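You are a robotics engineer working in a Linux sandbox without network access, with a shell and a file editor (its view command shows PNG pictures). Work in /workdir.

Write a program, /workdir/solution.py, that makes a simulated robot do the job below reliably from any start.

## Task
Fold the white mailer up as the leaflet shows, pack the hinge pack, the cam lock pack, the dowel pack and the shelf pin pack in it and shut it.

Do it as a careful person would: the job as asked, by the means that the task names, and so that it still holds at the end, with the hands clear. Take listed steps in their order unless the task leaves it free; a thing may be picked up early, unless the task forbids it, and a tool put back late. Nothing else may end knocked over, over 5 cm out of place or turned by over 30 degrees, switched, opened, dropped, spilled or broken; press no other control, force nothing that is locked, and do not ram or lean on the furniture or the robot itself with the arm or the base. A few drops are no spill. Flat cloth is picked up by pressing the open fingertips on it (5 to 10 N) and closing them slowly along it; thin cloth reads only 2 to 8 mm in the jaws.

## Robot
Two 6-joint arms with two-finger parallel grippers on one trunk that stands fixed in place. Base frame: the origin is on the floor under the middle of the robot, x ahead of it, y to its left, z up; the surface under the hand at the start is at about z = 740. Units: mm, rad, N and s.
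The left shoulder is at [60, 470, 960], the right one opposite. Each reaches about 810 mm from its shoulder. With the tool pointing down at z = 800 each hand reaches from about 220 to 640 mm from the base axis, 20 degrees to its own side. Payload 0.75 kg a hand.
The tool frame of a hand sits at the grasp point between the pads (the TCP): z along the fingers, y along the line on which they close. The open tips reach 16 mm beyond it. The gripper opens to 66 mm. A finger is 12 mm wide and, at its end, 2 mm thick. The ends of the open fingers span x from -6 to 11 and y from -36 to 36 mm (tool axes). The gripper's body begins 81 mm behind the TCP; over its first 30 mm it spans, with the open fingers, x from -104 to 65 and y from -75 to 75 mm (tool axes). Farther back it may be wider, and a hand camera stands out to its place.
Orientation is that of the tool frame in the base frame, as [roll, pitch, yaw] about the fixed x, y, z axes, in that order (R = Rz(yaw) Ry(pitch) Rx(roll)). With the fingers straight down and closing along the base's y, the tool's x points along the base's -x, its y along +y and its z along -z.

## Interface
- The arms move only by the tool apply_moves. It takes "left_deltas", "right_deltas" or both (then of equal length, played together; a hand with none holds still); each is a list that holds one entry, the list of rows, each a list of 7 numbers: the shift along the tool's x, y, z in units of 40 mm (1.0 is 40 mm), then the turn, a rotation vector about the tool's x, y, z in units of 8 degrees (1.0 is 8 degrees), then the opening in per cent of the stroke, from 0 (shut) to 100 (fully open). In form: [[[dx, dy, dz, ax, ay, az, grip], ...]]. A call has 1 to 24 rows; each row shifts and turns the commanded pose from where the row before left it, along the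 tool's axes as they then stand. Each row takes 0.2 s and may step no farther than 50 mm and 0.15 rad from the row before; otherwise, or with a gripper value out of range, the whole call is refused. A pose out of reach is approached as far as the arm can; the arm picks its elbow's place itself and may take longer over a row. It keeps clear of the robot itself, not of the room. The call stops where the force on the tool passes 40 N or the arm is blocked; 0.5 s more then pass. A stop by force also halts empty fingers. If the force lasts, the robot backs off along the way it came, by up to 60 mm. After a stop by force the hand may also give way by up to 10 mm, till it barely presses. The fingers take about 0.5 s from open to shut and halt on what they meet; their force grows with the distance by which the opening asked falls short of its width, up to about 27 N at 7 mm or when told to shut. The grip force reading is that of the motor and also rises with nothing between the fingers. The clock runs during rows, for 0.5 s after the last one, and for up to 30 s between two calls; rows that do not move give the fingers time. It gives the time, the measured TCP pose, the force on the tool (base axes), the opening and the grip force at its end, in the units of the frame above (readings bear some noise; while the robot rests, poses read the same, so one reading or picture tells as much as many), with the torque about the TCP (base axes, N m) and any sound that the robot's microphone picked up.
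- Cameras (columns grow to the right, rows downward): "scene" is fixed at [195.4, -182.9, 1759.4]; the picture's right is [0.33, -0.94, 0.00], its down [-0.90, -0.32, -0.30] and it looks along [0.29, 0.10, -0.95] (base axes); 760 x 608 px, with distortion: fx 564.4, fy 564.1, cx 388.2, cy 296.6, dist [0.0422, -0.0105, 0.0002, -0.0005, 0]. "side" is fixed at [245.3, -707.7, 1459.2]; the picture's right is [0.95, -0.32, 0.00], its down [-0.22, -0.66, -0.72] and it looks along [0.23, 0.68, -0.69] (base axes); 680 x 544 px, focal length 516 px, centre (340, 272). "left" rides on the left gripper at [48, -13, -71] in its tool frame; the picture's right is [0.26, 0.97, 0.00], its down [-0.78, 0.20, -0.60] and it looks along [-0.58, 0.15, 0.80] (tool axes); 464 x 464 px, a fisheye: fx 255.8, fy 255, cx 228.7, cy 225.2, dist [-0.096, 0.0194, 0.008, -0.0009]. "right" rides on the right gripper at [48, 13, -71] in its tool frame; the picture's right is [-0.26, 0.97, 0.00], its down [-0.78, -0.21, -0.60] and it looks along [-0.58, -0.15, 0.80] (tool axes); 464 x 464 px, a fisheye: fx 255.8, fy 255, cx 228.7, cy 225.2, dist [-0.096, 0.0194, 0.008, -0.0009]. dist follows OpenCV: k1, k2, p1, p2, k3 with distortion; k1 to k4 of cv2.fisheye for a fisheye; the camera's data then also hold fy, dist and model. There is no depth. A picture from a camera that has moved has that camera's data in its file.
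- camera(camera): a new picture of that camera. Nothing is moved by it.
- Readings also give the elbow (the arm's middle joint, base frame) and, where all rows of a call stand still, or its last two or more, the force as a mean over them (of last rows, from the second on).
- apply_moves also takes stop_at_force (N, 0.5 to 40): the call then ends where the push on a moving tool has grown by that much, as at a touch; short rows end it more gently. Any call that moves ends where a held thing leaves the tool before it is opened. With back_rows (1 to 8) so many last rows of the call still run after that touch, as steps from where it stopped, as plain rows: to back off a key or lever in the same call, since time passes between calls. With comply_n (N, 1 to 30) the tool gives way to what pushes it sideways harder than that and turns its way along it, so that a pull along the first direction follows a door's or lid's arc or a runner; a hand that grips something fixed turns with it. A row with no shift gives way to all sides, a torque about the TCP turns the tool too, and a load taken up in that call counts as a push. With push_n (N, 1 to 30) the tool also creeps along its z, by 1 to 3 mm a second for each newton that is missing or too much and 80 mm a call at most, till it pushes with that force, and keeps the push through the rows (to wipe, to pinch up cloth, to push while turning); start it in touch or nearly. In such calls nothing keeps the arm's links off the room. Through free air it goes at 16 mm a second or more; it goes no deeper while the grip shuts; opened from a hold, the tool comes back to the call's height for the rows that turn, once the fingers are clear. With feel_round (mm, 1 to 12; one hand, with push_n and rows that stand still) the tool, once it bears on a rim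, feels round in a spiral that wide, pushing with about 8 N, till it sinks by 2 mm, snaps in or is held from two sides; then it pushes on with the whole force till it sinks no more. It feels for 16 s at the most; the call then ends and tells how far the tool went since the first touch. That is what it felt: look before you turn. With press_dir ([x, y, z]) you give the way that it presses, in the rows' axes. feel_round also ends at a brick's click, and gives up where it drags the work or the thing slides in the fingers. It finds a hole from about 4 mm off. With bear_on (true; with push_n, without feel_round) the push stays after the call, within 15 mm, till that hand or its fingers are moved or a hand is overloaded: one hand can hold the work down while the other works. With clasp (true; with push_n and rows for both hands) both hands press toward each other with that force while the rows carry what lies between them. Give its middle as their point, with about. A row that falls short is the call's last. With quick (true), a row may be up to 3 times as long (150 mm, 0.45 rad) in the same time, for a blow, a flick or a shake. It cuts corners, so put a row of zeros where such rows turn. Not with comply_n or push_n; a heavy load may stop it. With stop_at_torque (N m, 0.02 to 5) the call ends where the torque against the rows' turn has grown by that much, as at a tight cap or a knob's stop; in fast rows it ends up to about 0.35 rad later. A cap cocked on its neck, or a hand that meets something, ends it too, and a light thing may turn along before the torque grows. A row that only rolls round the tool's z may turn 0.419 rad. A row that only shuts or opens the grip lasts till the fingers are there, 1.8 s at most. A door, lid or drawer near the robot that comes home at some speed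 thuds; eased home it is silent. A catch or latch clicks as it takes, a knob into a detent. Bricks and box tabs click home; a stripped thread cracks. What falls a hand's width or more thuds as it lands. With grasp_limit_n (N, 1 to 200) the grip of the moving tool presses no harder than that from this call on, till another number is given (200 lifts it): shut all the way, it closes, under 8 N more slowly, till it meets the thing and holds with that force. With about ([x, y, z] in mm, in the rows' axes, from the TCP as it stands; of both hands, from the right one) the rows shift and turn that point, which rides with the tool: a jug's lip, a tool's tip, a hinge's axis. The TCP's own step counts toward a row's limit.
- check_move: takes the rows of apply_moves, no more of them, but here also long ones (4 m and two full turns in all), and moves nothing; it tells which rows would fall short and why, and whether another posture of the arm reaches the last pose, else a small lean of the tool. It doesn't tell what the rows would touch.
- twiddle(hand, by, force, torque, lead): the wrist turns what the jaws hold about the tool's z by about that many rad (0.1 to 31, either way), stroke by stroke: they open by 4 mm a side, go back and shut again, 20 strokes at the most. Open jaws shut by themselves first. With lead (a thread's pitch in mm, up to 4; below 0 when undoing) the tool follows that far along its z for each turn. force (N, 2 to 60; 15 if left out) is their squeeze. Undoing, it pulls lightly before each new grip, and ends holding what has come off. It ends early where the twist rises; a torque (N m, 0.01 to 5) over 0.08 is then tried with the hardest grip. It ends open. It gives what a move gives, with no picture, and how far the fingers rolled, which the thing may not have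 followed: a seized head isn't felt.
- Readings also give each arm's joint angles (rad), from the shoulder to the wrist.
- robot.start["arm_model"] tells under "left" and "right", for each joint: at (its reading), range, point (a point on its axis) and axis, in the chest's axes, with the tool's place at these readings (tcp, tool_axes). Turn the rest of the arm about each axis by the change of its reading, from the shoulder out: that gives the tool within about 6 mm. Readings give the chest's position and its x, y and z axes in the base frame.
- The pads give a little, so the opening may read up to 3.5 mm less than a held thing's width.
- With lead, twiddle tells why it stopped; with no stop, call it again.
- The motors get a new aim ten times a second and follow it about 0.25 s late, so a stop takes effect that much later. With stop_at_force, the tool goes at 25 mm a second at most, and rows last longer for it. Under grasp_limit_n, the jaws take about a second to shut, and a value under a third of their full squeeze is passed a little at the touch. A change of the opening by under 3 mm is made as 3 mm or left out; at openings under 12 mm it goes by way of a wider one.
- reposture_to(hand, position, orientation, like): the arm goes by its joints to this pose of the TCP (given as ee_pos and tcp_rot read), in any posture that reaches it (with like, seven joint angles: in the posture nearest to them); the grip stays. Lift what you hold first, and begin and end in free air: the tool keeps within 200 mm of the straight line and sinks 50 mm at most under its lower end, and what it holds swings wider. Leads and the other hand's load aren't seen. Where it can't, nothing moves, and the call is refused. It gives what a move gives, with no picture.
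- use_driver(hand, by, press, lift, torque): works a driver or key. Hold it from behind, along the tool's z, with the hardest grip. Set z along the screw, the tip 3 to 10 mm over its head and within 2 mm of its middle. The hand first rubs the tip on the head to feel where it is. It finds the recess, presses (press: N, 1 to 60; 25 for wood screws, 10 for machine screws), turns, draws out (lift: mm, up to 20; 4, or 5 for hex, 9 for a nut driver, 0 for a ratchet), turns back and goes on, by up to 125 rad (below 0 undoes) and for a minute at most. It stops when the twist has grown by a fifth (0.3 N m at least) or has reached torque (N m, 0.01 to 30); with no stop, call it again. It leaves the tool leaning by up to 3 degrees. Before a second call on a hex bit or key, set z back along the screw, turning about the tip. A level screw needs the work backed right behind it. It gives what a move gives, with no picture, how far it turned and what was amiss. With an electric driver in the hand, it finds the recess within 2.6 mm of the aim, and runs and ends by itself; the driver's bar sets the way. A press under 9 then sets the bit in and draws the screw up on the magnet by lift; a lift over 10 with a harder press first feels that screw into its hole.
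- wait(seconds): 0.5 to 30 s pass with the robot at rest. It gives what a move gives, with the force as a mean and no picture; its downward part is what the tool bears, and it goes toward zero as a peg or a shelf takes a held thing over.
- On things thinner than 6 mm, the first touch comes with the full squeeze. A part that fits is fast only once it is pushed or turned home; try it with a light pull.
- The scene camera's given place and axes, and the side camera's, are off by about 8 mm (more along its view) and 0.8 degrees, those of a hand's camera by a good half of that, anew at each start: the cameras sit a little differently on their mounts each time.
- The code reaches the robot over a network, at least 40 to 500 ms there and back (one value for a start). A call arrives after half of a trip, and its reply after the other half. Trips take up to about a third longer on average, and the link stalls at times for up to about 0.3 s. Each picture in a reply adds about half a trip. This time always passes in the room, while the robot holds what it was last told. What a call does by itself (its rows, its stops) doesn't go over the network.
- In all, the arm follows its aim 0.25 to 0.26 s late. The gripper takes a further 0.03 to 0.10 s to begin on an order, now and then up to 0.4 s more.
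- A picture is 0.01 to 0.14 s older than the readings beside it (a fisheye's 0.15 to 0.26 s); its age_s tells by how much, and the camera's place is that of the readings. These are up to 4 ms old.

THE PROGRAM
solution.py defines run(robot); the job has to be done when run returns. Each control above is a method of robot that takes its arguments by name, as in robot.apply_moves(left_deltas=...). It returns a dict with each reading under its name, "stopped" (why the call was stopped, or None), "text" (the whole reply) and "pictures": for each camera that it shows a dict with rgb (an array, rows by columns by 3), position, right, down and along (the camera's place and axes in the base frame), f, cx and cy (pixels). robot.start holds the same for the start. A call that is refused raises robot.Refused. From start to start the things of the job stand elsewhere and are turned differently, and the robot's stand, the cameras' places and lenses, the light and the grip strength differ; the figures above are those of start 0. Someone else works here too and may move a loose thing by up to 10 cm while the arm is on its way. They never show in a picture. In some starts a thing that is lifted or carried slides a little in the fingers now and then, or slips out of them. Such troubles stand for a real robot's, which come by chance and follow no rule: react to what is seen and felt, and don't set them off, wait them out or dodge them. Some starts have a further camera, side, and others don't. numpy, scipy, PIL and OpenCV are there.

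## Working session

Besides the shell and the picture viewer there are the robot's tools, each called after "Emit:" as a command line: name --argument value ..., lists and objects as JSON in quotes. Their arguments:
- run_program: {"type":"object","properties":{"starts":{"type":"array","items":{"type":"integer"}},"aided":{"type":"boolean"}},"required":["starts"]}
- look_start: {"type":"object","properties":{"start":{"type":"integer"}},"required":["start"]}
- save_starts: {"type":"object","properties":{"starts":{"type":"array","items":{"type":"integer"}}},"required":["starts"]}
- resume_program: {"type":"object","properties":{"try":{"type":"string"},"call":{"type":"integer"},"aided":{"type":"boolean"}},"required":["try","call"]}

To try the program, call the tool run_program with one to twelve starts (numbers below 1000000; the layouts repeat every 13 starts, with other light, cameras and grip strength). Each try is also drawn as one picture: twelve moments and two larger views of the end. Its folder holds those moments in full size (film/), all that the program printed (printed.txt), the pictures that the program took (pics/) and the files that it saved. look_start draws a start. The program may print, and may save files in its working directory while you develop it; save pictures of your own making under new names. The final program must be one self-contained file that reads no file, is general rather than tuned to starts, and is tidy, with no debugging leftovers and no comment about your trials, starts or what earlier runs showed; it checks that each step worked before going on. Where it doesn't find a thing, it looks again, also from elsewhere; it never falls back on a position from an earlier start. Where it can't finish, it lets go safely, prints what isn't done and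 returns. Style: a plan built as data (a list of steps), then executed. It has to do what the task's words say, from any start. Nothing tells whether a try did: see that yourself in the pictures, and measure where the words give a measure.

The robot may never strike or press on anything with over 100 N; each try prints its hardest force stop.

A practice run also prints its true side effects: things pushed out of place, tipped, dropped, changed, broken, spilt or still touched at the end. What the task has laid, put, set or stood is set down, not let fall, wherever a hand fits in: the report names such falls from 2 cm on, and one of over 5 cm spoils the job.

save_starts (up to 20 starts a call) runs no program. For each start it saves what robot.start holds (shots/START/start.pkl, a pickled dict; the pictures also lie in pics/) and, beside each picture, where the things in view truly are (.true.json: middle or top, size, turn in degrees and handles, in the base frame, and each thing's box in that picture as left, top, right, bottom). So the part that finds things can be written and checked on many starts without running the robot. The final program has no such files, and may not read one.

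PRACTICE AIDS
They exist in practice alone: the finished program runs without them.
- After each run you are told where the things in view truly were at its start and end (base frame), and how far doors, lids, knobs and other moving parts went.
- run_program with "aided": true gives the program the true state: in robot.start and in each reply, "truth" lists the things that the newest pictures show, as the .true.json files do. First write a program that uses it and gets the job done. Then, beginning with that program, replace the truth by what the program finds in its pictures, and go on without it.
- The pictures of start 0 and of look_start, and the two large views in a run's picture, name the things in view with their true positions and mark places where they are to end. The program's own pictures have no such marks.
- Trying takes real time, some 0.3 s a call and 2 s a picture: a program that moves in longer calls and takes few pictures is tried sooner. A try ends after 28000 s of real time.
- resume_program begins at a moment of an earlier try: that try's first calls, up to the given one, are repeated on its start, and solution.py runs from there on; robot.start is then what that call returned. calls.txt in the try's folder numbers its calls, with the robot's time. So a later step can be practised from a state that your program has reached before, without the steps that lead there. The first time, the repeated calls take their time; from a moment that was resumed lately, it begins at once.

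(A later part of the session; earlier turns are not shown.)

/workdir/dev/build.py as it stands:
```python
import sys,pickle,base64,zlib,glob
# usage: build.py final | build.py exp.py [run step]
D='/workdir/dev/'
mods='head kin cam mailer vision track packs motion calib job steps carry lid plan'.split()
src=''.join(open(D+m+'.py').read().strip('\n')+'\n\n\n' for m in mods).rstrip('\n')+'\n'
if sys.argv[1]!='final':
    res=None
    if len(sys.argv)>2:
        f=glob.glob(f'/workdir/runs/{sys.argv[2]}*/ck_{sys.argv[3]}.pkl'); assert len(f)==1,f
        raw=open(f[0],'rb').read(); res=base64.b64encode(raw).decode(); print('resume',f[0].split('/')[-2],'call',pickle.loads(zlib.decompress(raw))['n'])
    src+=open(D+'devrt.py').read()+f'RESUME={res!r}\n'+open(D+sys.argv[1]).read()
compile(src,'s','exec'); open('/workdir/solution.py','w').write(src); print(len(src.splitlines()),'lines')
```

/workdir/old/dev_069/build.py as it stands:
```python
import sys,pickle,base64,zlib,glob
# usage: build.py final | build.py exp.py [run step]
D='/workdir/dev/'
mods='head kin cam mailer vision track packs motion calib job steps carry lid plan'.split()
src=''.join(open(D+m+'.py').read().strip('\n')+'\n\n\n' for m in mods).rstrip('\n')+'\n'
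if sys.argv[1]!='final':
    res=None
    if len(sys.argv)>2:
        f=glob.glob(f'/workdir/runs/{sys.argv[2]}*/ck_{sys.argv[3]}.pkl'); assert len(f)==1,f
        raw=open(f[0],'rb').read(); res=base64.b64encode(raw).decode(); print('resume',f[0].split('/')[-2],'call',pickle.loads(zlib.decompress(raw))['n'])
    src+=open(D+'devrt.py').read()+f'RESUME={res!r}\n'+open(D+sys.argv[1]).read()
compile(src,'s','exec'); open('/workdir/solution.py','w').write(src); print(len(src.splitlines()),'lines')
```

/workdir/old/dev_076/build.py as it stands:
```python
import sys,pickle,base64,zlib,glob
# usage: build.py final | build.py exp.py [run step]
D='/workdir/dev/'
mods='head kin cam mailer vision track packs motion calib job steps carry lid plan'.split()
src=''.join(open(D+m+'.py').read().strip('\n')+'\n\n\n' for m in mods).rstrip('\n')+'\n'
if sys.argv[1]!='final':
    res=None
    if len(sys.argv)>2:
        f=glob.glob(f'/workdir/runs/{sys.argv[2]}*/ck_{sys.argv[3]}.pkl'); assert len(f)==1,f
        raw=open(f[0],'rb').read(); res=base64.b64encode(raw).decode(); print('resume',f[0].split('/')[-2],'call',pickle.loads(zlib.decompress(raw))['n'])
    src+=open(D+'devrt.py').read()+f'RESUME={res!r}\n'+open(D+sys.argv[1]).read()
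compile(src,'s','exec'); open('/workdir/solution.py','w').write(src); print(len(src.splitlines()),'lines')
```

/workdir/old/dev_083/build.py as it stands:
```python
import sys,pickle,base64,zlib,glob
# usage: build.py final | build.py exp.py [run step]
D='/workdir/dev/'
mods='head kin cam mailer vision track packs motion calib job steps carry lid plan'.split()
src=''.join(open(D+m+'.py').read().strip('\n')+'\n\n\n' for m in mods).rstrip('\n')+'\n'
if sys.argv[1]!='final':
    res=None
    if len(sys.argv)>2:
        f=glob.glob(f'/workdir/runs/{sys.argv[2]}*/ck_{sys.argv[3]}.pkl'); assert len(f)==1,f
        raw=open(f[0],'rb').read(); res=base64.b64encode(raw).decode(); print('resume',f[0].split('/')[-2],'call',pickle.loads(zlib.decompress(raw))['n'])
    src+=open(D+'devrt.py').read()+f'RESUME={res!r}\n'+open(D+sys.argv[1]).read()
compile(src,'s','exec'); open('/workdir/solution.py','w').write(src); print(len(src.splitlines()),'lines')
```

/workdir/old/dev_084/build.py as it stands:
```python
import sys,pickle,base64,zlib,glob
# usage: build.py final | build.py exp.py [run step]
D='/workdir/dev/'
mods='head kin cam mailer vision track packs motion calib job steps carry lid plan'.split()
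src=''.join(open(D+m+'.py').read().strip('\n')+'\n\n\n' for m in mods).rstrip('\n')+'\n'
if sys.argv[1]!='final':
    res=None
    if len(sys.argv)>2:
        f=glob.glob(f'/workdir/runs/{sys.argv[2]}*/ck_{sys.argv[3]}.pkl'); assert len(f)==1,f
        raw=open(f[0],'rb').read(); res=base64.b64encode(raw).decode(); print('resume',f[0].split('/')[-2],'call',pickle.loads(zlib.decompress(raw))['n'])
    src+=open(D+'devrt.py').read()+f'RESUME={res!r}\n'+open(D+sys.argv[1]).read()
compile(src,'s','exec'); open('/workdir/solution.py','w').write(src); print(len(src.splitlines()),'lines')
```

```bash
cd /workdir; for d in runs/086_*; do echo "== $d"; grep -E "DRAW|slide|lift the front|Trouble|  see|stopped" $d/log.txt | sed -E 's/ (lo|ro|rt|lt|li|ri|rbe|lbe)=[-0-9\/!]+//g; s/ [cds]:\([^)]*\)(T\[[^]]*\])?//g' | cut -c1-170; done
```

```text
== runs/086_start10
  see 23 c0.65 M(371 13 -57) off(2 3 -0.1) 
  see 39 c0.65 M(369 11 -57) off(0 1 -0.3) 
DRAW hinge pack  h:(668 235 24 s0.87)T[669 235 751]
43 slide the pack | l [-73 350  24] e[3 1 2] F[ 8  5 10] o0  M[369 10 741] -57 t0 
DRAWN hinge pack  h:(627 260 25 s0.88)T[628 260 751]
  see 74 c0.59 M(369 11 -57) off(0 1 -0.3) 
76 slide | l [-41  94   2] e[-0 -1 -1] F[-6 -1  2] o0 | r [119 -98   3] e[ 1  1 -1] F[0 5 1] o0  M[335 -13 741] -98 t0 
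  see 81 c0.57 M(336 -11 -98) off(1 2 0.2) 
83 slide | l [-140   89    2] e[-5  1 -2] F[-2 -5  3] o0 | r [113  41   3] e[ 2 -3 -1] F[ 5 -3  3] o0  M[348 1 742] -104 t0 
  see 88 c0.60 M(348 2 -105) off(0 1 0.5) 
  see 96 c0.59 M(348 2 -104) off(0 1 -0.4) lfe=13/15
100 lift the front wall | l [-65 -67  67] e[-6  5 -4] F[ -4 -10  -4] o61  M[348 -2 741] -104 t0 front=95 lfe=29
  see 106 c0.55 M(349 -0 -104) off(1 2 0.2) front=47 lfe=18/19
== runs/086_start104
  see 23 c0.60 M(342 -82 -121) off(3 2 -0.3) 
  see 39 c0.60 M(340 -83 -121) off(1 1 -0.4) 
DRAW hinge pack  h:(683 165 14 s0.71)T[683 164 751]
44 slide the pack | l [-396  107   26] e[ 2 -2  4] F[-1  8 10] o0  M[339 -84 741] -121 t0 
DRAWN hinge pack  h:(641 197 13 s0.71)T[640 196 751]
  see 75 c0.56 M(340 -83 -121) off(1 1 -0.4) 
77 slide | l [-217  -41    2] e[ 2 -6 -2] F[3 7 6] o0 | r [15 57  3] e[ 0  0 -1] F[ 5 -1  2] o0  M[351 0 742] -104 t0 
  see 82 c0.56 M(352 2 -104) off(1 2 -0.1) 
  see 90 c0.57 M(354 -1 -104) off(2 2 -0.1) lfe=0/0
  see 98 c0.56 M(355 -3 -104) off(2 2 -0.3) lfe=13/13
102 lift the front wall | l [-65 -67  74] e[-6  5  3] F[ -6 -13  -4] o61  M[355 -6 741] -102 t0 front=95 lfe=30
  see 108 c0.57 M(356 -4 -102) off(1 2 0.4) front=47 lfe=18/19
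== runs/086_start11
  see 23 c0.58 M(318 61 -115) off(0 4 0.1) 
  see 39 c0.58 M(316 59 -115) off(-2 2 -0.0) 
  see 78 c0.55 M(317 59 -115) off(-1 2 -0.1) 
80 slide | l [-91  77   3] e[ 0 -1 -1] F[-3 -6  5] o0 | r [152 141   3] e[ 1 -2 -1] F[ 4 -4  7] o0  M[354 1 742] -102 t0 
  see 85 c0.55 M(353 3 -102) off(-1 2 -0.1) 
  see 93 c0.60 M(353 3 -102) off(-2 1 0.4) lfe=15/15
97 lift the front wall | l [-65 -68  65] e[-6  4 -6] F[-4 -8 -4] o61  M[355 -2 741] -100 t0 front=95 lfe=30
  see 103 c0.54 M(353 1 -100) off(-1 2 0.1) front=47 lfe=18/19
== runs/086_start111
  see 23 c0.67 M(323 -77 -79) off(-8 -0 0.1) 
  see 39 c0.67 M(331 -76 -78) off(-0 1 0.6) 
  see 75 c0.57 M(331 -76 -78) off(-0 1 0.6) 
77 slide | l [-167  145    2] e[-6 -1 -2] F[-4 -4  2] o0 | r [57 21  3] e[ 1 -1 -0] F[ 5 -3  4] o0  M[340 -15 741] -96 t0 
  see 82 c0.56 M(340 -13 -96) off(0 2 -0.0) 
84 slide | l [-139   85    2] e[-5 -1 -2] F[-3 -4  3] o0 | r [110  34   3] e[-0 -0 -0] F[ 5 -2  4] o0  M[346 1 742] -103 t0 
  see 89 c0.57 M(346 3 -102) off(0 2 0.6) 
  see 97 c0.56 M(348 -2 -102) off(-0 2 0.2) lfe=9/9
101 lift the front wall | l [-66 -68  70] e[-7  4 -1] F[-4 -7 -2] o60  M[351 -4 741] -99 t0 front=94 lfe=31
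  see 107 c0.50 M(350 -3 -98) off(-1 1 0.5) front=46 lfe=17/19
== runs/086_start3
  see 23 c0.62 M(360 -54 -76) off(4 2 0.2) 
  see 39 c0.62 M(357 -56 -76) off(1 0 -0.1) 
  see 68 c0.59 M(357 -56 -76) off(1 0 -0.1) 
70 slide | l [-149  115    2] e[-5  4 -2] F[-4 -3  4] o0 | r [ 71 -18   2] e[ 4  2 -1] F[2 3 3] o0  M[338 -5 742] -100 t0 
  see 75 c0.57 M(339 -4 -101) off(1 -0 0.4) 
  see 83 c0.58 M(340 -7 -100) off(1 -0 -0.2) lfe=13/13
87 lift the front wall | l [-65 -67  71] e[-6  5 -1] F[-3 -9 -3] o60  M[342 -8 741] -97 t0 front=94 lfe=31
  see 93 c0.55 M(343 -9 -97) off(2 -1 -0.4) front=46 lfe=17/18
== runs/086_start36
  see 23 c0.65 M(370 10 -57) off(1 0 -0.2) 
  see 39 c0.65 M(369 9 -57) off(0 -1 -0.4) 
DRAW hinge pack  h:(667 234 24 s0.85)T[669 235 751]
43 slide the pack | l [-74 350  24] e[4 1 2] F[9 4 8] o0  M[369 10 741] -57 t0 
DRAWN hinge pack  h:(625 257 24 s0.83)T[626 259 751]
  see 74 c0.60 M(369 9 -57) off(0 -1 -0.4) 
76 slide | l [-43  98   3] e[ 1  1 -1] F[-7 -2  5] o0 | r [117 -96   2] e[ 2  0 -1] F[1 6 3] o0  M[341 -13 741] -99 t0 
  see 81 c0.59 M(341 -14 -99) off(1 -1 0.4) 
  see 89 c0.57 M(341 -14 -98) off(-0 -0 -0.5) lfe=16/15
93 lift the front wall | l [-65 -68  63] e[-6  4 -9] F[-5 -9 -6] o61  M[344 -15 741] -95 t0 front=94 lfe=32
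  see 99 c0.59 M(344 -15 -95) off(0 -1 -0.4) front=46 lfe=19/20
```

```bash
cd /workdir; python3 dev/build.py final; awk 'length>120{print FILENAME": "FNR}' solution.py; python3 -m pyflakes solution.py 2>&1 | head; cp solution.py old/final_d.py; md5sum solution.py
```

```text
2019 lines
python3.13: No module named pyflakes
efd170aa6458011881df6644f5088274  solution.py
```

Emit:
run_program --starts '[112,113,114,115,116,117,118,119,120,121,122,123]'

```text
start 112: the program ran to its end; ended at 1128 s after 408 calls; force stops 0; side effects: none; picture: runs/087_start112/film.png
truly, at the start (base frame, mm): white mailer middle [310.0, 79.0, 741.0], turned -127.0 degrees; hinge pack middle [431.0, 452.0, 751.0], turned -54.0 degrees; white mailer inside top [314.0, 77.0, 743.0], turned -127.0 degrees; cam lock pack middle [458.0, 341.0, 749.0], turned 115.0 degrees; dowel pack middle [369.0, -223.0, 749.0], turned 82.0 degrees; shelf pin pack middle [522.0, -258.0, 748.0], turned 5.0 degrees; white mailer right back ear middle [307.0, -67.0, 741.0], turned to 0.0 degrees (shut 90.0, open 0.0); white mailer right outer wall middle [234.0, -23.0, 741.0], turned to -0.0 degrees (shut 90.0, open 0.0); white mailer right wall top middle [215.0, -50.0, 741.0], turned to 0.0 degrees (shut 90.0, open 0.0); white mailer right inner wall middle [196.0, -76.0, 741.0], turned to 0.0 degrees (shut 90.0, open 0.0); white mailer right lid wing middle [383.0, -110.0, 741.0], turned to 0.0 degrees (shut 90.0, open 0.0); white mailer back wall middle [380.0, 28.0, 741.0], turned to -0.0 degrees (shut 90.0, open 0.0); white mailer left front ear middle [314.0, 226.0, 741.0], turned to -0.0 degrees (shut 90.0, open 0.0); white mailer right front ear middle [171.0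, 33.0, 741.0], turned to -0.0 degrees (shut 90.0, open 0.0); white mailer left wall top middle [406.0, 209.0, 741.0], turned to 0.0 degrees (shut 90.0, open 0.0); white mailer left outer wall middle [387.0, 182.0, 741.0], turned to -0.0 degrees (shut 90.0, open 0.0)
truly, at the end (base frame, mm): white mailer middle [368.0, 12.0, 741.0], turned -90.0 degrees; hinge pack middle [369.0, 42.0, 754.0], turned 180.0 degrees; white mailer inside top [372.0, 12.0, 743.0], turned -90.0 degrees; cam lock pack middle [369.0, 45.0, 774.0], turned -1.0 degrees; shelf pin pack middle [372.0, -17.0, 769.0], turned 0.0 degrees; white mailer right wall top middle [367.0, -83.0, 800.0], turned to 90.7 degrees (shut 90.0, open 0.0); white mailer left wall top middle [368.0, 107.0, 800.0], turned to 92.4 degrees (shut 90.0, open 0.0); white mailer right outer wall middle [367.0, -86.0, 771.0], turned to 89.5 degrees (shut 90.0, open 0.0); white mailer right front ear middle [335.0, -83.0, 770.0], turned to 89.5 degrees (shut 90.0, open 0.0); white mailer left outer wall middle [368.0, 111.0, 771.0], turned to 89.5 degrees (shut 90.0, open 0.0); white mailer left front ear middle [336.0, 107.0, 770.0], turned to 89.5 degrees (shut 90.0, open 0.0); white mailer right inner wall middle [367.0, -79.0, 771.0], turned to 88.6 degrees (shut 90.0, open 0.0); white mailer right lid wing middle [368.0, -73.0, 777.0], turned to 95.5 degrees (shut 90.0, open 0.0); white mailer left inner wall middle [368.0, 104.0, 771.0], turned to 86.9 degrees (shut 90.0, open 0.0); white mailer left lid wing middle [368.0, 98.0, 777.0], turned to 93.1 degrees (shut 90.0, open 0.0); white mailer right back ear middle [398.0, -83.0, 769.0], turned to 89.5 degrees (shut 90.0, open 0.0)
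truly, parts that move: white mailer right back ear turns from 90 (shut) to 0 (open) degrees: 0 at the start, -1.1 to 133.9 on the way, 89.5 at the end; white mailer right outer wall turns from 90 (shut) to 0 (open) degrees: -0 at the start, -0 to 90.4 on the way, 89.5 at the end; white mailer right wall top turns from 90 (shut) to 0 (open) degrees: 0 at the start, 0 to 97.9 on the way, 90.7 at the end; white mailer right inner wall turns from 90 (shut) to 0 (open) degrees: 0 at the start, 0 to 110.1 on the way, 88.6 at the end; white mailer right lid wing turns from 90 (shut) to 0 (open) degrees: 0 at the start, -0.1 to 162.5 on the way, 95.5 at the end; white mailer back wall turns from 90 (shut) to 0 (open) degrees: -0 at the start, -0 to 91.3 on the way, 91 at the end; white mailer left front ear turns from 90 (shut) to 0 (open) degrees: -0 at the start, -38.7 to 137.3 on the way, 89.5 at the end; white mailer right front ear turns from 90 (shut) to 0 (open) degrees: -0 at the start, -16.9 to 140.1 on the way, 89.5 at the end
The mailer is folded, packed and shut.

start 113: the program ran to its end; ended at 1180 s after 419 calls; force stops 0; side effects: none; picture: runs/087_start113/film.png
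truly, at the start (base frame, mm): white mailer middle [355.0, 50.0, 741.0], turned -94.0 degrees; hinge pack middle [574.0, 369.0, 751.0], turned -149.0 degrees; white mailer inside top [359.0, 50.0, 743.0], turned -94.0 degrees; cam lock pack middle [477.0, 402.0, 749.0], turned 91.0 degrees; dowel pack middle [315.0, -303.0, 749.0], turned 132.0 degrees; shelf pin pack middle [462.0, -208.0, 748.0], turned 160.0 degrees; white mailer right outer wall middle [346.0, -78.0, 741.0], turned to -0.0 degrees (shut 90.0, open 0.0); white mailer right wall top middle [344.0, -111.0, 741.0], turned to 0.0 degrees (shut 90.0, open 0.0); white mailer right inner wall middle [342.0, -143.0, 741.0], turned to 0.0 degrees (shut 90.0, open 0.0); white mailer right front ear middle [262.0, -64.0, 741.0], turned to -0.0 degrees (shut 90.0, open 0.0); white mailer right back ear middle [431.0, -76.0, 741.0], turned to 0.0 degrees (shut 90.0, open 0.0); white mailer left inner wall middle [369.0, 243.0, 741.0], turned to 0.0 degrees (shut 90.0, open 0.0); white mailer left wall top middle [367.0, 210.0, 741.0], turned to 0.0 degrees (shut 90.0, open 0.0); white mailer front wall middle [270.0, 56.0, 741.0], turned to 0.0 degrees (shut 90.0, open 0.0); white mailer left outer wall middle [365.0, 178.0, 741.0], turned to -0.0 degrees (shut 90.0, open 0.0); white mailer back wall middle [441.0, 44.0, 741.0], turned to -0.0 degrees (shut 90.0, open 0.0)
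truly, at the end (base frame, mm): white mailer middle [383.0, 3.0, 741.0], turned -87.0 degrees; hinge pack middle [386.0, 32.0, 754.0], turned -177.0 degrees; white mailer inside top [387.0, 3.0, 743.0], turned -87.0 degrees; cam lock pack middle [388.0, 35.0, 774.0], turned -2.0 degrees; dowel pack middle [387.0, -28.0, 752.0], turned 3.0 degrees; white mailer left wall top middle [378.0, 98.0, 800.0], turned to 92.8 degrees (shut 90.0, open 0.0); white mailer right wall top middle [388.0, -92.0, 800.0], turned to 93.5 degrees (shut 90.0, open 0.0); white mailer left outer wall middle [378.0, 101.0, 771.0], turned to 89.5 degrees (shut 90.0, open 0.0); white mailer right outer wall middle [389.0, -95.0, 771.0], turned to 89.5 degrees (shut 90.0, open 0.0); white mailer left front ear middle [346.0, 96.0, 770.0], turned to 89.5 degrees (shut 90.0, open 0.0); white mailer right front ear middle [356.0, -94.0, 770.0], turned to 89.5 degrees (shut 90.0, open 0.0); white mailer left inner wall middle [378.0, 94.0, 771.0], turned to 86.5 degrees (shut 90.0, open 0.0); white mailer right inner wall middle [388.0, -88.0, 771.0], turned to 85.8 degrees (shut 90.0, open 0.0); white mailer left lid wing middle [379.0, 89.0, 777.0], turned to 93.3 degrees (shut 90.0, open 0.0); white mailer right lid wing middle [388.0, -80.0, 777.0], turned to 99.7 degrees (shut 90.0, open 0.0); white mailer left back ear middle [409.0, 100.0, 769.0], turned to 89.5 degrees (shut 90.0, open 0.0)
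truly, parts that move: white mailer right outer wall turns from 90 (shut) to 0 (open) degrees: -0 at the start, -0 to 90.4 on the way, 89.5 at the end; white mailer right wall top turns from 90 (shut) to 0 (open) degrees: 0 at the start, 0 to 99.2 on the way, 93.5 at the end; white mailer right inner wall turns from 90 (shut) to 0 (open) degrees: 0 at the start, 0 to 108.3 on the way, 85.8 at the end; white mailer right front ear turns from 90 (shut) to 0 (open) degrees: -0 at the start, -17.5 to 136.4 on the way, 89.5 at the end; white mailer right back ear turns from 90 (shut) to 0 (open) degrees: 0 at the start, -1.1 to 140.8 on the way, 89.5 at the end; white mailer left inner wall turns from 90 (shut) to 0 (open) degrees: 0 at the start, 0 to 108.9 on the way, 86.5 at the end; white mailer left wall top turns from 90 (shut) to 0 (open) degrees: 0 at the start, -0.8 to 98.5 on the way, 92.8 at the end; white mailer front wall turns from 90 (shut) to 0 (open) degrees: 0 at the start, 0 to 142.6 on the way, 89.3 at the end
Trouble while trying to tuck the lid in: over the flap: a pose is out of reach.
The mailer is folded, packed and shut.

start 114: the program ran to its end; ended at 1152 s after 424 calls; force stops 0; side effects: none; picture: runs/087_start114/film.png
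truly, at the start (base frame, mm): white mailer middle [369.0, 10.0, 741.0], turned -57.0 degrees; hinge pack middle [669.0, 235.0, 751.0], turned -156.0 degrees; white mailer inside top [372.0, 12.0, 743.0], turned -57.0 degrees; cam lock pack middle [550.0, 311.0, 749.0], turned -87.0 degrees; dowel pack middle [435.0, -266.0, 749.0], turned 14.0 degrees; shelf pin pack middle [444.0, -342.0, 748.0], turned -43.0 degrees; white mailer right front ear middle [362.0, -137.0, 741.0], turned to -0.0 degrees (shut 90.0, open 0.0); white mailer right wall top middle [456.0, -126.0, 741.0], turned to 0.0 degrees (shut 90.0, open 0.0); white mailer right inner wall middle [473.0, -153.0, 741.0], turned to 0.0 degrees (shut 90.0, open 0.0); white mailer right outer wall middle [438.0, -98.0, 741.0], turned to -0.0 degrees (shut 90.0, open 0.0); white mailer front wall middle [297.0, -36.0, 741.0], turned to 0.0 degrees (shut 90.0, open 0.0); white mailer right back ear middle [505.0, -45.0, 741.0], turned to 0.0 degrees (shut 90.0, open 0.0); white mailer left outer wall middle [300.0, 118.0, 741.0], turned to -0.0 degrees (shut 90.0, open 0.0); white mailer left front ear middle [233.0, 65.0, 741.0], turned to -0.0 degrees (shut 90.0, open 0.0); white mailer left wall top middle [282.0, 145.0, 741.0], turned to 0.0 degrees (shut 90.0, open 0.0); white mailer left inner wall middle [264.0, 172.0, 741.0], turned to 0.0 degrees (shut 90.0, open 0.0)
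truly, at the end (base frame, mm): white mailer middle [374.0, 5.0, 741.0], turned -90.0 degrees; hinge pack middle [379.0, 33.0, 754.0], turned 180.0 degrees; white mailer inside top [378.0, 5.0, 743.0], turned -90.0 degrees; cam lock pack middle [372.0, 36.0, 774.0], turned -180.0 degrees; dowel pack middle [375.0, -31.0, 752.0], turned -1.0 degrees; shelf pin pack middle [373.0, -32.0, 769.0], turned 179.0 degrees; white mailer right wall top middle [373.0, -91.0, 801.0], turned to 89.3 degrees (shut 90.0, open 0.0); white mailer left wall top middle [374.0, 100.0, 800.0], turned to 92.7 degrees (shut 90.0, open 0.0); white mailer right outer wall middle [373.0, -94.0, 771.0], turned to 89.5 degrees (shut 90.0, open 0.0); white mailer left outer wall middle [374.0, 103.0, 771.0], turned to 89.5 degrees (shut 90.0, open 0.0); white mailer right front ear middle [341.0, -90.0, 770.0], turned to 89.5 degrees (shut 90.0, open 0.0); white mailer right inner wall middle [373.0, -87.0, 772.0], turned to 90.0 degrees (shut 90.0, open 0.0); white mailer left inner wall middle [374.0, 96.0, 771.0], turned to 86.6 degrees (shut 90.0, open 0.0); white mailer right lid wing middle [373.0, -82.0, 777.0], turned to 90.9 degrees (shut 90.0, open 0.0); white mailer left lid wing middle [374.0, 89.0, 777.0], turned to 95.8 degrees (shut 90.0, open 0.0); white mailer right back ear middle [404.0, -91.0, 769.0], turned to 89.5 degrees (shut 90.0, open 0.0)
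truly, parts that move: white mailer right front ear turns from 90 (shut) to 0 (open) degrees: -0 at the start, -18.3 to 138.4 on the way, 89.5 at the end; white mailer right wall top turns from 90 (shut) to 0 (open) degrees: 0 at the start, 0 to 99.1 on the way, 89.3 at the end; white mailer right inner wall turns from 90 (shut) to 0 (open) degrees: 0 at the start, 0 to 107.1 on the way, 90 at the end; white mailer right outer wall turns from 90 (shut) to 0 (open) degrees: -0 at the start, -0 to 90.4 on the way, 89.5 at the end; white mailer front wall turns from 90 (shut) to 0 (open) degrees: 0 at the start, 0 to 142.9 on the way, 89.4 at the end; white mailer right back ear turns from 90 (shut) to 0 (open) degrees: 0 at the start, -1 to 131.6 on the way, 89.5 at the end; white mailer left outer wall turns from 90 (shut) to 0 (open) degrees: -0 at the start, -0.3 to 90.4 on the way, 89.5 at the end; white mailer left front ear turns from 90 (shut) to 0 (open) degrees: -0 at the start, -41 to 139.1 on the way, 89.5 at the end
The mailer is folded, packed and shut.

start 115: the program ran to its end; ended at 1146 s after 424 calls; force stops 0; side effects: none; picture: runs/087_start115/film.png
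truly, at the start (base frame, mm): white mailer middle [318.0, 57.0, 741.0], turned -115.0 degrees; hinge pack middle [585.0, 295.0, 751.0], turned -37.0 degrees; white mailer inside top [322.0, 55.0, 743.0], turned -115.0 degrees; cam lock pack middle [372.0, 356.0, 749.0], turned 152.0 degrees; dowel pack middle [240.0, -283.0, 749.0], turned 128.0 degrees; shelf pin pack middle [572.0, -230.0, 748.0], turned -81.0 degrees; white mailer right back ear middle [344.0, -87.0, 741.0], turned to 0.0 degrees (shut 90.0, open 0.0); white mailer right lid wing middle [427.0, -114.0, 741.0], turned to 0.0 degrees (shut 90.0, open 0.0); white mailer right outer wall middle [264.0, -59.0, 741.0], turned to -0.0 degrees (shut 90.0, open 0.0); white mailer left wall top middle [386.0, 203.0, 741.0], turned to 0.0 degrees (shut 90.0, open 0.0); white mailer right wall top middle [250.0, -89.0, 741.0], turned to 0.0 degrees (shut 90.0, open 0.0); white mailer left outer wall middle [372.0, 173.0, 741.0], turned to -0.0 degrees (shut 90.0, open 0.0); white mailer left inner wall middle [400.0, 232.0, 741.0], turned to 0.0 degrees (shut 90.0, open 0.0); white mailer right inner wall middle [236.0, -118.0, 741.0], turned to 0.0 degrees (shut 90.0, open 0.0); white mailer left front ear middle [292.0, 202.0, 741.0], turned to -0.0 degrees (shut 90.0, open 0.0); white mailer back wall middle [396.0, 20.0, 741.0], turned to -0.0 degrees (shut 90.0, open 0.0)
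truly, at the end (base frame, mm): white mailer middle [366.0, 1.0, 741.0], turned -89.0 degrees; hinge pack middle [370.0, 30.0, 754.0], turned 1.0 degrees; white mailer inside top [370.0, 1.0, 743.0], turned -89.0 degrees; cam lock pack middle [366.0, 31.0, 774.0], turned -1.0 degrees; dowel pack middle [370.0, -32.0, 752.0], turned -1.0 degrees; shelf pin pack middle [370.0, -32.0, 769.0], turned -180.0 degrees; white mailer left wall top middle [365.0, 96.0, 800.0], turned to 92.6 degrees (shut 90.0, open 0.0); white mailer right wall top middle [368.0, -94.0, 801.0], turned to 89.7 degrees (shut 90.0, open 0.0); white mailer left outer wall middle [365.0, 99.0, 771.0], turned to 89.5 degrees (shut 90.0, open 0.0); white mailer left front ear middle [333.0, 95.0, 770.0], turned to 89.5 degrees (shut 90.0, open 0.0); white mailer right outer wall middle [368.0, -98.0, 771.0], turned to 89.5 degrees (shut 90.0, open 0.0); white mailer right front ear middle [336.0, -95.0, 770.0], turned to 89.5 degrees (shut 90.0, open 0.0); white mailer left inner wall middle [365.0, 92.0, 771.0], turned to 86.7 degrees (shut 90.0, open 0.0); white mailer right inner wall middle [368.0, -91.0, 772.0], turned to 89.6 degrees (shut 90.0, open 0.0); white mailer left lid wing middle [366.0, 87.0, 777.0], turned to 93.2 degrees (shut 90.0, open 0.0); white mailer right lid wing middle [368.0, -84.0, 777.0], turned to 96.4 degrees (shut 90.0, open 0.0)
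truly, parts that move: white mailer right back ear turns from 90 (shut) to 0 (open) degrees: 0 at the start, -1.1 to 133 on the way, 89.5 at the end; white mailer right lid wing turns from 90 (shut) to 0 (open) degrees: 0 at the start, 0 to 164.5 on the way, 96.4 at the end; white mailer right outer wall turns from 90 (shut) to 0 (open) degrees: -0 at the start, -0 to 90.4 on the way, 89.5 at the end; white mailer left wall top turns from 90 (shut) to 0 (open) degrees: 0 at the start, -0.9 to 97.3 on the way, 92.6 at the end; white mailer right wall top turns from 90 (shut) to 0 (open) degrees: 0 at the start, 0 to 97.7 on the way, 89.7 at the end; white mailer left outer wall turns from 90 (shut) to 0 (open) degrees: -0 at the start, -0.2 to 90.5 on the way, 89.5 at the end; white mailer left inner wall turns from 90 (shut) to 0 (open) degrees: 0 at the start, 0 to 109.6 on the way, 86.7 at the end; white mailer right inner wall turns from 90 (shut) to 0 (open) degrees: 0 at the start, 0 to 109.7 on the way, 89.6 at the end
The mailer is folded, packed and shut.

start 116: the program ran to its end; ended at 1194 s after 409 calls; force stops 0; side effects: none; picture: runs/087_start116/film.png
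truly, at the start (base frame, mm): white mailer middle [334.0, -58.0, 741.0], turned -102.0 degrees; hinge pack middle [334.0, 317.0, 751.0], turned -4.0 degrees; white mailer inside top [338.0, -59.0, 743.0], turned -102.0 degrees; cam lock pack middle [534.0, 303.0, 749.0], turned 19.0 degrees; dowel pack middle [509.0, -427.0, 749.0], turned -140.0 degrees; shelf pin pack middle [469.0, -291.0, 748.0], turned 36.0 degrees; white mailer right back ear middle [392.0, -193.0, 741.0], turned to 0.0 degrees (shut 90.0, open 0.0); white mailer left inner wall middle [375.0, 130.0, 741.0], turned to 0.0 degrees (shut 90.0, open 0.0); white mailer left wall top middle [368.0, 99.0, 741.0], turned to 0.0 degrees (shut 90.0, open 0.0); white mailer right lid wing middle [479.0, -201.0, 741.0], turned to 0.0 degrees (shut 90.0, open 0.0); white mailer left outer wall middle [361.0, 67.0, 741.0], turned to -0.0 degrees (shut 90.0, open 0.0); white mailer left front ear middle [277.0, 77.0, 741.0], turned to -0.0 degrees (shut 90.0, open 0.0); white mailer right inner wall middle [294.0, -247.0, 741.0], turned to 0.0 degrees (shut 90.0, open 0.0); white mailer right wall top middle [300.0, -216.0, 741.0], turned to 0.0 degrees (shut 90.0, open 0.0); white mailer right outer wall middle [307.0, -184.0, 741.0], turned to -0.0 degrees (shut 90.0, open 0.0); white mailer left back ear middle [442.0, 41.0, 741.0], turned to 0.0 degrees (shut 90.0, open 0.0)
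truly, at the end (base frame, mm): white mailer middle [383.0, 1.0, 741.0], turned -89.0 degrees; hinge pack middle [389.0, 33.0, 754.0], turned -179.0 degrees; cam lock pack middle [384.0, 34.0, 774.0], turned 1.0 degrees; dowel pack middle [393.0, -30.0, 752.0], turned 2.0 degrees; shelf pin pack middle [389.0, -30.0, 769.0], turned -178.0 degrees; white mailer right wall top middle [385.0, -94.0, 800.0], turned to 90.9 degrees (shut 90.0, open 0.0); white mailer left wall top middle [380.0, 97.0, 801.0], turned to 90.3 degrees (shut 90.0, open 0.0); white mailer right outer wall middle [385.0, -97.0, 771.0], turned to 89.5 degrees (shut 90.0, open 0.0); white mailer left outer wall middle [380.0, 100.0, 771.0], turned to 89.5 degrees (shut 90.0, open 0.0); white mailer left front ear middle [348.0, 96.0, 770.0], turned to 89.5 degrees (shut 90.0, open 0.0); white mailer right inner wall middle [385.0, -90.0, 771.0], turned to 88.4 degrees (shut 90.0, open 0.0); white mailer right lid wing middle [385.0, -82.0, 778.0], turned to 98.5 degrees (shut 90.0, open 0.0); white mailer left inner wall middle [380.0, 93.0, 771.0], turned to 89.0 degrees (shut 90.0, open 0.0); white mailer left lid wing middle [381.0, 88.0, 778.0], turned to 91.4 degrees (shut 90.0, open 0.0); white mailer right back ear middle [416.0, -93.0, 769.0], turned to 89.5 degrees (shut 90.0, open 0.0); white mailer lid middle [383.0, 1.0, 799.0], turned to 90.0 degrees (shut 90.0, open 0.0)
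truly, parts that move: white mailer right back ear turns from 90 (shut) to 0 (open) degrees: 0 at the start, -1 to 136.5 on the way, 89.5 at the end; white mailer left inner wall turns from 90 (shut) to 0 (open) degrees: 0 at the start, 0 to 109.7 on the way, 89 at the end; white mailer left wall top turns from 90 (shut) to 0 (open) degrees: 0 at the start, -0.7 to 98.4 on the way, 90.3 at the end; white mailer right lid wing turns from 90 (shut) to 0 (open) degrees: 0 at the start, 0 to 167.1 on the way, 98.5 at the end; white mailer left outer wall turns from 90 (shut) to 0 (open) degrees: -0 at the start, -0.3 to 90.5 on the way, 89.5 at the end; white mailer left front ear turns from 90 (shut) to 0 (open) degrees: -0 at the start, -38.1 to 136.1 on the way, 89.5 at the end; white mailer right inner wall turns from 90 (shut) to 0 (open) degrees: 0 at the start, 0 to 106.7 on the way, 88.4 at the end; white mailer right wall top turns from 90 (shut) to 0 (open) degrees: 0 at the start, 0 to 98 on the way, 90.9 at the end
The mailer is folded, packed and shut.

start 117: the program ran to its end; ended at 1200 s after 464 calls; force stops 0; side effects: none; picture: runs/087_start117/film.png
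truly, at the start (base frame, mm): white mailer middle [339.0, -84.0, 741.0], turned -121.0 degrees; hinge pack middle [683.0, 164.0, 751.0], turned 13.0 degrees; white mailer inside top [342.0, -86.0, 743.0], turned -121.0 degrees; cam lock pack middle [479.0, 331.0, 749.0], turned 121.0 degrees; dowel pack middle [385.0, -405.0, 749.0], turned -13.0 degrees; shelf pin pack middle [567.0, -364.0, 748.0], turned 8.0 degrees; white mailer right lid wing middle [428.0, -266.0, 741.0], turned to 0.0 degrees (shut 90.0, open 0.0); white mailer right back ear middle [348.0, -231.0, 741.0], turned to 0.0 degrees (shut 90.0, open 0.0); white mailer left front ear middle [329.0, 62.0, 741.0], turned to -0.0 degrees (shut 90.0, open 0.0); white mailer tuck flap middle [553.0, -215.0, 741.0], turned to -0.0 degrees (shut 90.0, open 0.0); white mailer lid middle [484.0, -173.0, 741.0], turned to -0.0 degrees (shut 90.0, open 0.0); white mailer front wall middle [266.0, -39.0, 741.0], turned to 0.0 degrees (shut 90.0, open 0.0); white mailer left outer wall middle [406.0, 25.0, 741.0], turned to -0.0 degrees (shut 90.0, open 0.0); white mailer left wall top middle [423.0, 53.0, 741.0], turned to 0.0 degrees (shut 90.0, open 0.0); white mailer back wall middle [412.0, -129.0, 741.0], turned to -0.0 degrees (shut 90.0, open 0.0); white mailer right wall top middle [255.0, -221.0, 741.0], turned to 0.0 degrees (shut 90.0, open 0.0)
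truly, at the end (base frame, mm): white mailer middle [373.0, 3.0, 741.0], turned -90.0 degrees; hinge pack middle [374.0, 35.0, 754.0], turned 1.0 degrees; cam lock pack middle [372.0, 34.0, 774.0], turned 1.0 degrees; dowel pack middle [378.0, -30.0, 752.0], turned 179.0 degrees; shelf pin pack middle [378.0, -31.0, 769.0], turned 0.0 degrees; white mailer right wall top middle [373.0, -92.0, 801.0], turned to 89.5 degrees (shut 90.0, open 0.0); white mailer left wall top middle [372.0, 98.0, 800.0], turned to 93.1 degrees (shut 90.0, open 0.0); white mailer right outer wall middle [373.0, -95.0, 771.0], turned to 89.5 degrees (shut 90.0, open 0.0); white mailer left outer wall middle [372.0, 102.0, 771.0], turned to 89.5 degrees (shut 90.0, open 0.0); white mailer right inner wall middle [373.0, -88.0, 772.0], turned to 89.8 degrees (shut 90.0, open 0.0); white mailer right lid wing middle [373.0, -82.0, 777.0], turned to 94.1 degrees (shut 90.0, open 0.0); white mailer left inner wall middle [372.0, 95.0, 771.0], turned to 86.2 degrees (shut 90.0, open 0.0); white mailer left lid wing middle [373.0, 89.0, 777.0], turned to 93.4 degrees (shut 90.0, open 0.0); white mailer lid middle [373.0, 3.0, 799.0], turned to 90.7 degrees (shut 90.0, open 0.0); white mailer tuck flap middle [319.0, 3.0, 771.0], turned to 88.9 degrees (shut 90.0, open 0.0); white mailer front wall middle [316.0, 3.0, 771.0], turned to 89.2 degrees (shut 90.0, open 0.0)
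truly, parts that move: white mailer right lid wing turns from 90 (shut) to 0 (open) degrees: 0 at the start, 0 to 160.2 on the way, 94.1 at the end; white mailer right back ear turns from 90 (shut) to 0 (open) degrees: 0 at the start, -1.1 to 131.6 on the way, 89.5 at the end; white mailer left front ear turns from 90 (shut) to 0 (open) degrees: -0 at the start, -39.1 to 134.5 on the way, 89.5 at the end; white mailer tuck flap turns from 90 (shut) to 0 (open) degrees: -0 at the start, -0 to 131 on the way, 88.9 at the end; white mailer lid turns from 90 (shut) to 0 (open) degrees: -0 at the start, -9.7 to 90.7 on the way, 90.7 at the end; white mailer front wall turns from 90 (shut) to 0 (open) degrees: 0 at the start, 0 to 143.9 on the way, 89.2 at the end; white mailer left outer wall turns from 90 (shut) to 0 (open) degrees: -0 at the start, -0.2 to 90.4 on the way, 89.5 at the end; white mailer left wall top turns from 90 (shut) to 0 (open) degrees: 0 at the start, -0.8 to 98.3 on the way, 93.1 at the end
Trouble while trying to make room: the hinge pack could not be picked up.
The mailer is folded, packed and shut.

start 118: the program ran to its end; ended at 1139 s after 402 calls; force stops 0; side effects: none; picture: runs/087_start118/film.png
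truly, at the start (base frame, mm): white mailer middle [302.0, 1.0, 741.0], turned -111.0 degrees; hinge pack middle [290.0, 371.0, 751.0], turned -83.0 degrees; white mailer inside top [306.0, 0.0, 743.0], turned -111.0 degrees; cam lock pack middle [456.0, 302.0, 749.0], turned 85.0 degrees; dowel pack middle [433.0, -359.0, 749.0], turned 56.0 degrees; shelf pin pack middle [510.0, -232.0, 748.0], turned -66.0 degrees; white mailer left outer wall middle [349.0, 120.0, 741.0], turned to -0.0 degrees (shut 90.0, open 0.0); white mailer left wall top middle [361.0, 151.0, 741.0], turned to 0.0 degrees (shut 90.0, open 0.0); white mailer left front ear middle [267.0, 144.0, 741.0], turned to -0.0 degrees (shut 90.0, open 0.0); white mailer left inner wall middle [372.0, 181.0, 741.0], turned to 0.0 degrees (shut 90.0, open 0.0); white mailer left back ear middle [425.0, 82.0, 741.0], turned to 0.0 degrees (shut 90.0, open 0.0); white mailer front wall middle [222.0, 32.0, 741.0], turned to 0.0 degrees (shut 90.0, open 0.0); white mailer back wall middle [382.0, -30.0, 741.0], turned to -0.0 degrees (shut 90.0, open 0.0); white mailer left lid wing middle [501.0, 40.0, 741.0], turned to 0.0 degrees (shut 90.0, open 0.0); white mailer right outer wall middle [256.0, -118.0, 741.0], turned to -0.0 degrees (shut 90.0, open 0.0); white mailer right wall top middle [244.0, -149.0, 741.0], turned to 0.0 degrees (shut 90.0, open 0.0)
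truly, at the end (base frame, mm): white mailer middle [370.0, 5.0, 741.0], turned -89.0 degrees; hinge pack middle [372.0, 35.0, 754.0], turned -179.0 degrees; white mailer inside top [374.0, 5.0, 743.0], turned -89.0 degrees; cam lock pack middle [371.0, 36.0, 774.0], turned 178.0 degrees; dowel pack middle [374.0, -27.0, 752.0], turned -179.0 degrees; shelf pin pack middle [371.0, -25.0, 769.0], turned -179.0 degrees; white mailer left wall top middle [369.0, 100.0, 800.0], turned to 90.6 degrees (shut 90.0, open 0.0); white mailer right wall top middle [372.0, -90.0, 800.0], turned to 93.5 degrees (shut 90.0, open 0.0); white mailer left outer wall middle [368.0, 104.0, 771.0], turned to 89.5 degrees (shut 90.0, open 0.0); white mailer left front ear middle [337.0, 100.0, 770.0], turned to 89.5 degrees (shut 90.0, open 0.0); white mailer right outer wall middle [372.0, -93.0, 771.0], turned to 89.5 degrees (shut 90.0, open 0.0); white mailer right front ear middle [340.0, -91.0, 770.0], turned to 89.5 degrees (shut 90.0, open 0.0); white mailer left inner wall middle [369.0, 97.0, 771.0], turned to 88.7 degrees (shut 90.0, open 0.0); white mailer left lid wing middle [369.0, 90.0, 778.0], turned to 95.7 degrees (shut 90.0, open 0.0); white mailer right inner wall middle [372.0, -86.0, 771.0], turned to 85.8 degrees (shut 90.0, open 0.0); white mailer right lid wing middle [371.0, -80.0, 778.0], turned to 94.9 degrees (shut 90.0, open 0.0)
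truly, parts that move: white mailer left outer wall turns from 90 (shut) to 0 (open) degrees: -0 at the start, -0.2 to 90.5 on the way, 89.5 at the end; white mailer left wall top turns from 90 (shut) to 0 (open) degrees: 0 at the start, -1 to 97.4 on the way, 90.6 at the end; white mailer left front ear turns from 90 (shut) to 0 (open) degrees: -0 at the start, -37.1 to 141.2 on the way, 89.5 at the end; white mailer left inner wall turns from 90 (shut) to 0 (open) degrees: 0 at the start, 0 to 111.2 on the way, 88.7 at the end; white mailer left back ear turns from 90 (shut) to 0 (open) degrees: 0 at the start, -7.1 to 135.3 on the way, 89.5 at the end; white mailer front wall turns from 90 (shut) to 0 (open) degrees: 0 at the start, 0 to 144.3 on the way, 89.2 at the end; white mailer back wall turns from 90 (shut) to 0 (open) degrees: -0 at the start, -0 to 91.3 on the way, 91.2 at the end; white mailer left lid wing turns from 90 (shut) to 0 (open) degrees: 0 at the start, 0 to 162.8 on the way, 95.7 at the end
The mailer is folded, packed and shut.

start 119: the program ran to its end; ended at 1183 s after 414 calls; force stops 0; side effects: none; picture: runs/087_start119/film.png
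truly, at the start (base frame, mm): white mailer middle [353.0, 53.0, 741.0], turned -97.0 degrees; hinge pack middle [399.0, 411.0, 751.0], turned 124.0 degrees; white mailer inside top [357.0, 53.0, 743.0], turned -97.0 degrees; cam lock pack middle [541.0, 285.0, 749.0], turned 39.0 degrees; dowel pack middle [350.0, -240.0, 749.0], turned 117.0 degrees; shelf pin pack middle [462.0, -212.0, 748.0], turned 41.0 degrees; white mailer right front ear middle [255.0, -56.0, 741.0], turned to -0.0 degrees (shut 90.0, open 0.0); white mailer right outer wall middle [338.0, -74.0, 741.0], turned to -0.0 degrees (shut 90.0, open 0.0); white mailer right wall top middle [334.0, -107.0, 741.0], turned to 0.0 degrees (shut 90.0, open 0.0); white mailer right inner wall middle [330.0, -139.0, 741.0], turned to 0.0 degrees (shut 90.0, open 0.0); white mailer left front ear middle [282.0, 182.0, 741.0], turned to -0.0 degrees (shut 90.0, open 0.0); white mailer front wall middle [267.0, 63.0, 741.0], turned to 0.0 degrees (shut 90.0, open 0.0); white mailer left outer wall middle [367.0, 180.0, 741.0], turned to -0.0 degrees (shut 90.0, open 0.0); white mailer left wall top middle [371.0, 213.0, 741.0], turned to 0.0 degrees (shut 90.0, open 0.0); white mailer right back ear middle [423.0, -76.0, 741.0], turned to 0.0 degrees (shut 90.0, open 0.0); white mailer left inner wall middle [375.0, 245.0, 741.0], turned to 0.0 degrees (shut 90.0, open 0.0)
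truly, at the end (base frame, mm): white mailer middle [373.0, 1.0, 741.0], turned -89.0 degrees; hinge pack middle [372.0, 31.0, 754.0], turned 2.0 degrees; white mailer inside top [377.0, 1.0, 743.0], turned -89.0 degrees; cam lock pack middle [375.0, 32.0, 774.0], turned 2.0 degrees; dowel pack middle [376.0, -32.0, 752.0], turned -179.0 degrees; shelf pin pack middle [379.0, -32.0, 769.0], turned 3.0 degrees; white mailer left wall top middle [370.0, 96.0, 801.0], turned to 89.5 degrees (shut 90.0, open 0.0); white mailer right wall top middle [375.0, -94.0, 800.0], turned to 90.9 degrees (shut 90.0, open 0.0); white mailer left outer wall middle [370.0, 100.0, 771.0], turned to 89.5 degrees (shut 90.0, open 0.0); white mailer left front ear middle [338.0, 95.0, 770.0], turned to 89.5 degrees (shut 90.0, open 0.0); white mailer right outer wall middle [375.0, -97.0, 771.0], turned to 89.5 degrees (shut 90.0, open 0.0); white mailer right front ear middle [343.0, -95.0, 770.0], turned to 89.5 degrees (shut 90.0, open 0.0); white mailer left inner wall middle [370.0, 92.0, 772.0], turned to 89.8 degrees (shut 90.0, open 0.0); white mailer left lid wing middle [371.0, 87.0, 777.0], turned to 93.8 degrees (shut 90.0, open 0.0); white mailer right inner wall middle [375.0, -90.0, 771.0], turned to 88.4 degrees (shut 90.0, open 0.0); white mailer right lid wing middle [375.0, -85.0, 777.0], turned to 93.3 degrees (shut 90.0, open 0.0)
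truly, parts that move: white mailer right front ear turns from 90 (shut) to 0 (open) degrees: -0 at the start, -17.1 to 137.6 on the way, 89.5 at the end; white mailer right outer wall turns from 90 (shut) to 0 (open) degrees: -0 at the start, -0 to 90.4 on the way, 89.5 at the end; white mailer right wall top turns from 90 (shut) to 0 (open) degrees: 0 at the start, 0 to 99.2 on the way, 90.9 at the end; white mailer right inner wall turns from 90 (shut) to 0 (open) degrees: 0 at the start, 0 to 107.2 on the way, 88.4 at the end; white mailer left front ear turns from 90 (shut) to 0 (open) degrees: -0 at the start, -39.6 to 138.3 on the way, 89.5 at the end; white mailer front wall turns from 90 (shut) to 0 (open) degrees: 0 at the start, 0 to 142.5 on the way, 89.3 at the end; white mailer left outer wall turns from 90 (shut) to 0 (open) degrees: -0 at the start, -0.3 to 90.4 on the way, 89.5 at the end; white mailer left wall top turns from 90 (shut) to 0 (open) degrees: 0 at the start, -0.7 to 98.1 on the way, 89.5 at the end
The mailer is folded, packed and shut.

start 120: the program ran to its end; ended at 1288 s after 464 calls; force stops 1, the hardest at 51 N; side effects: none; picture: runs/087_start120/film.png
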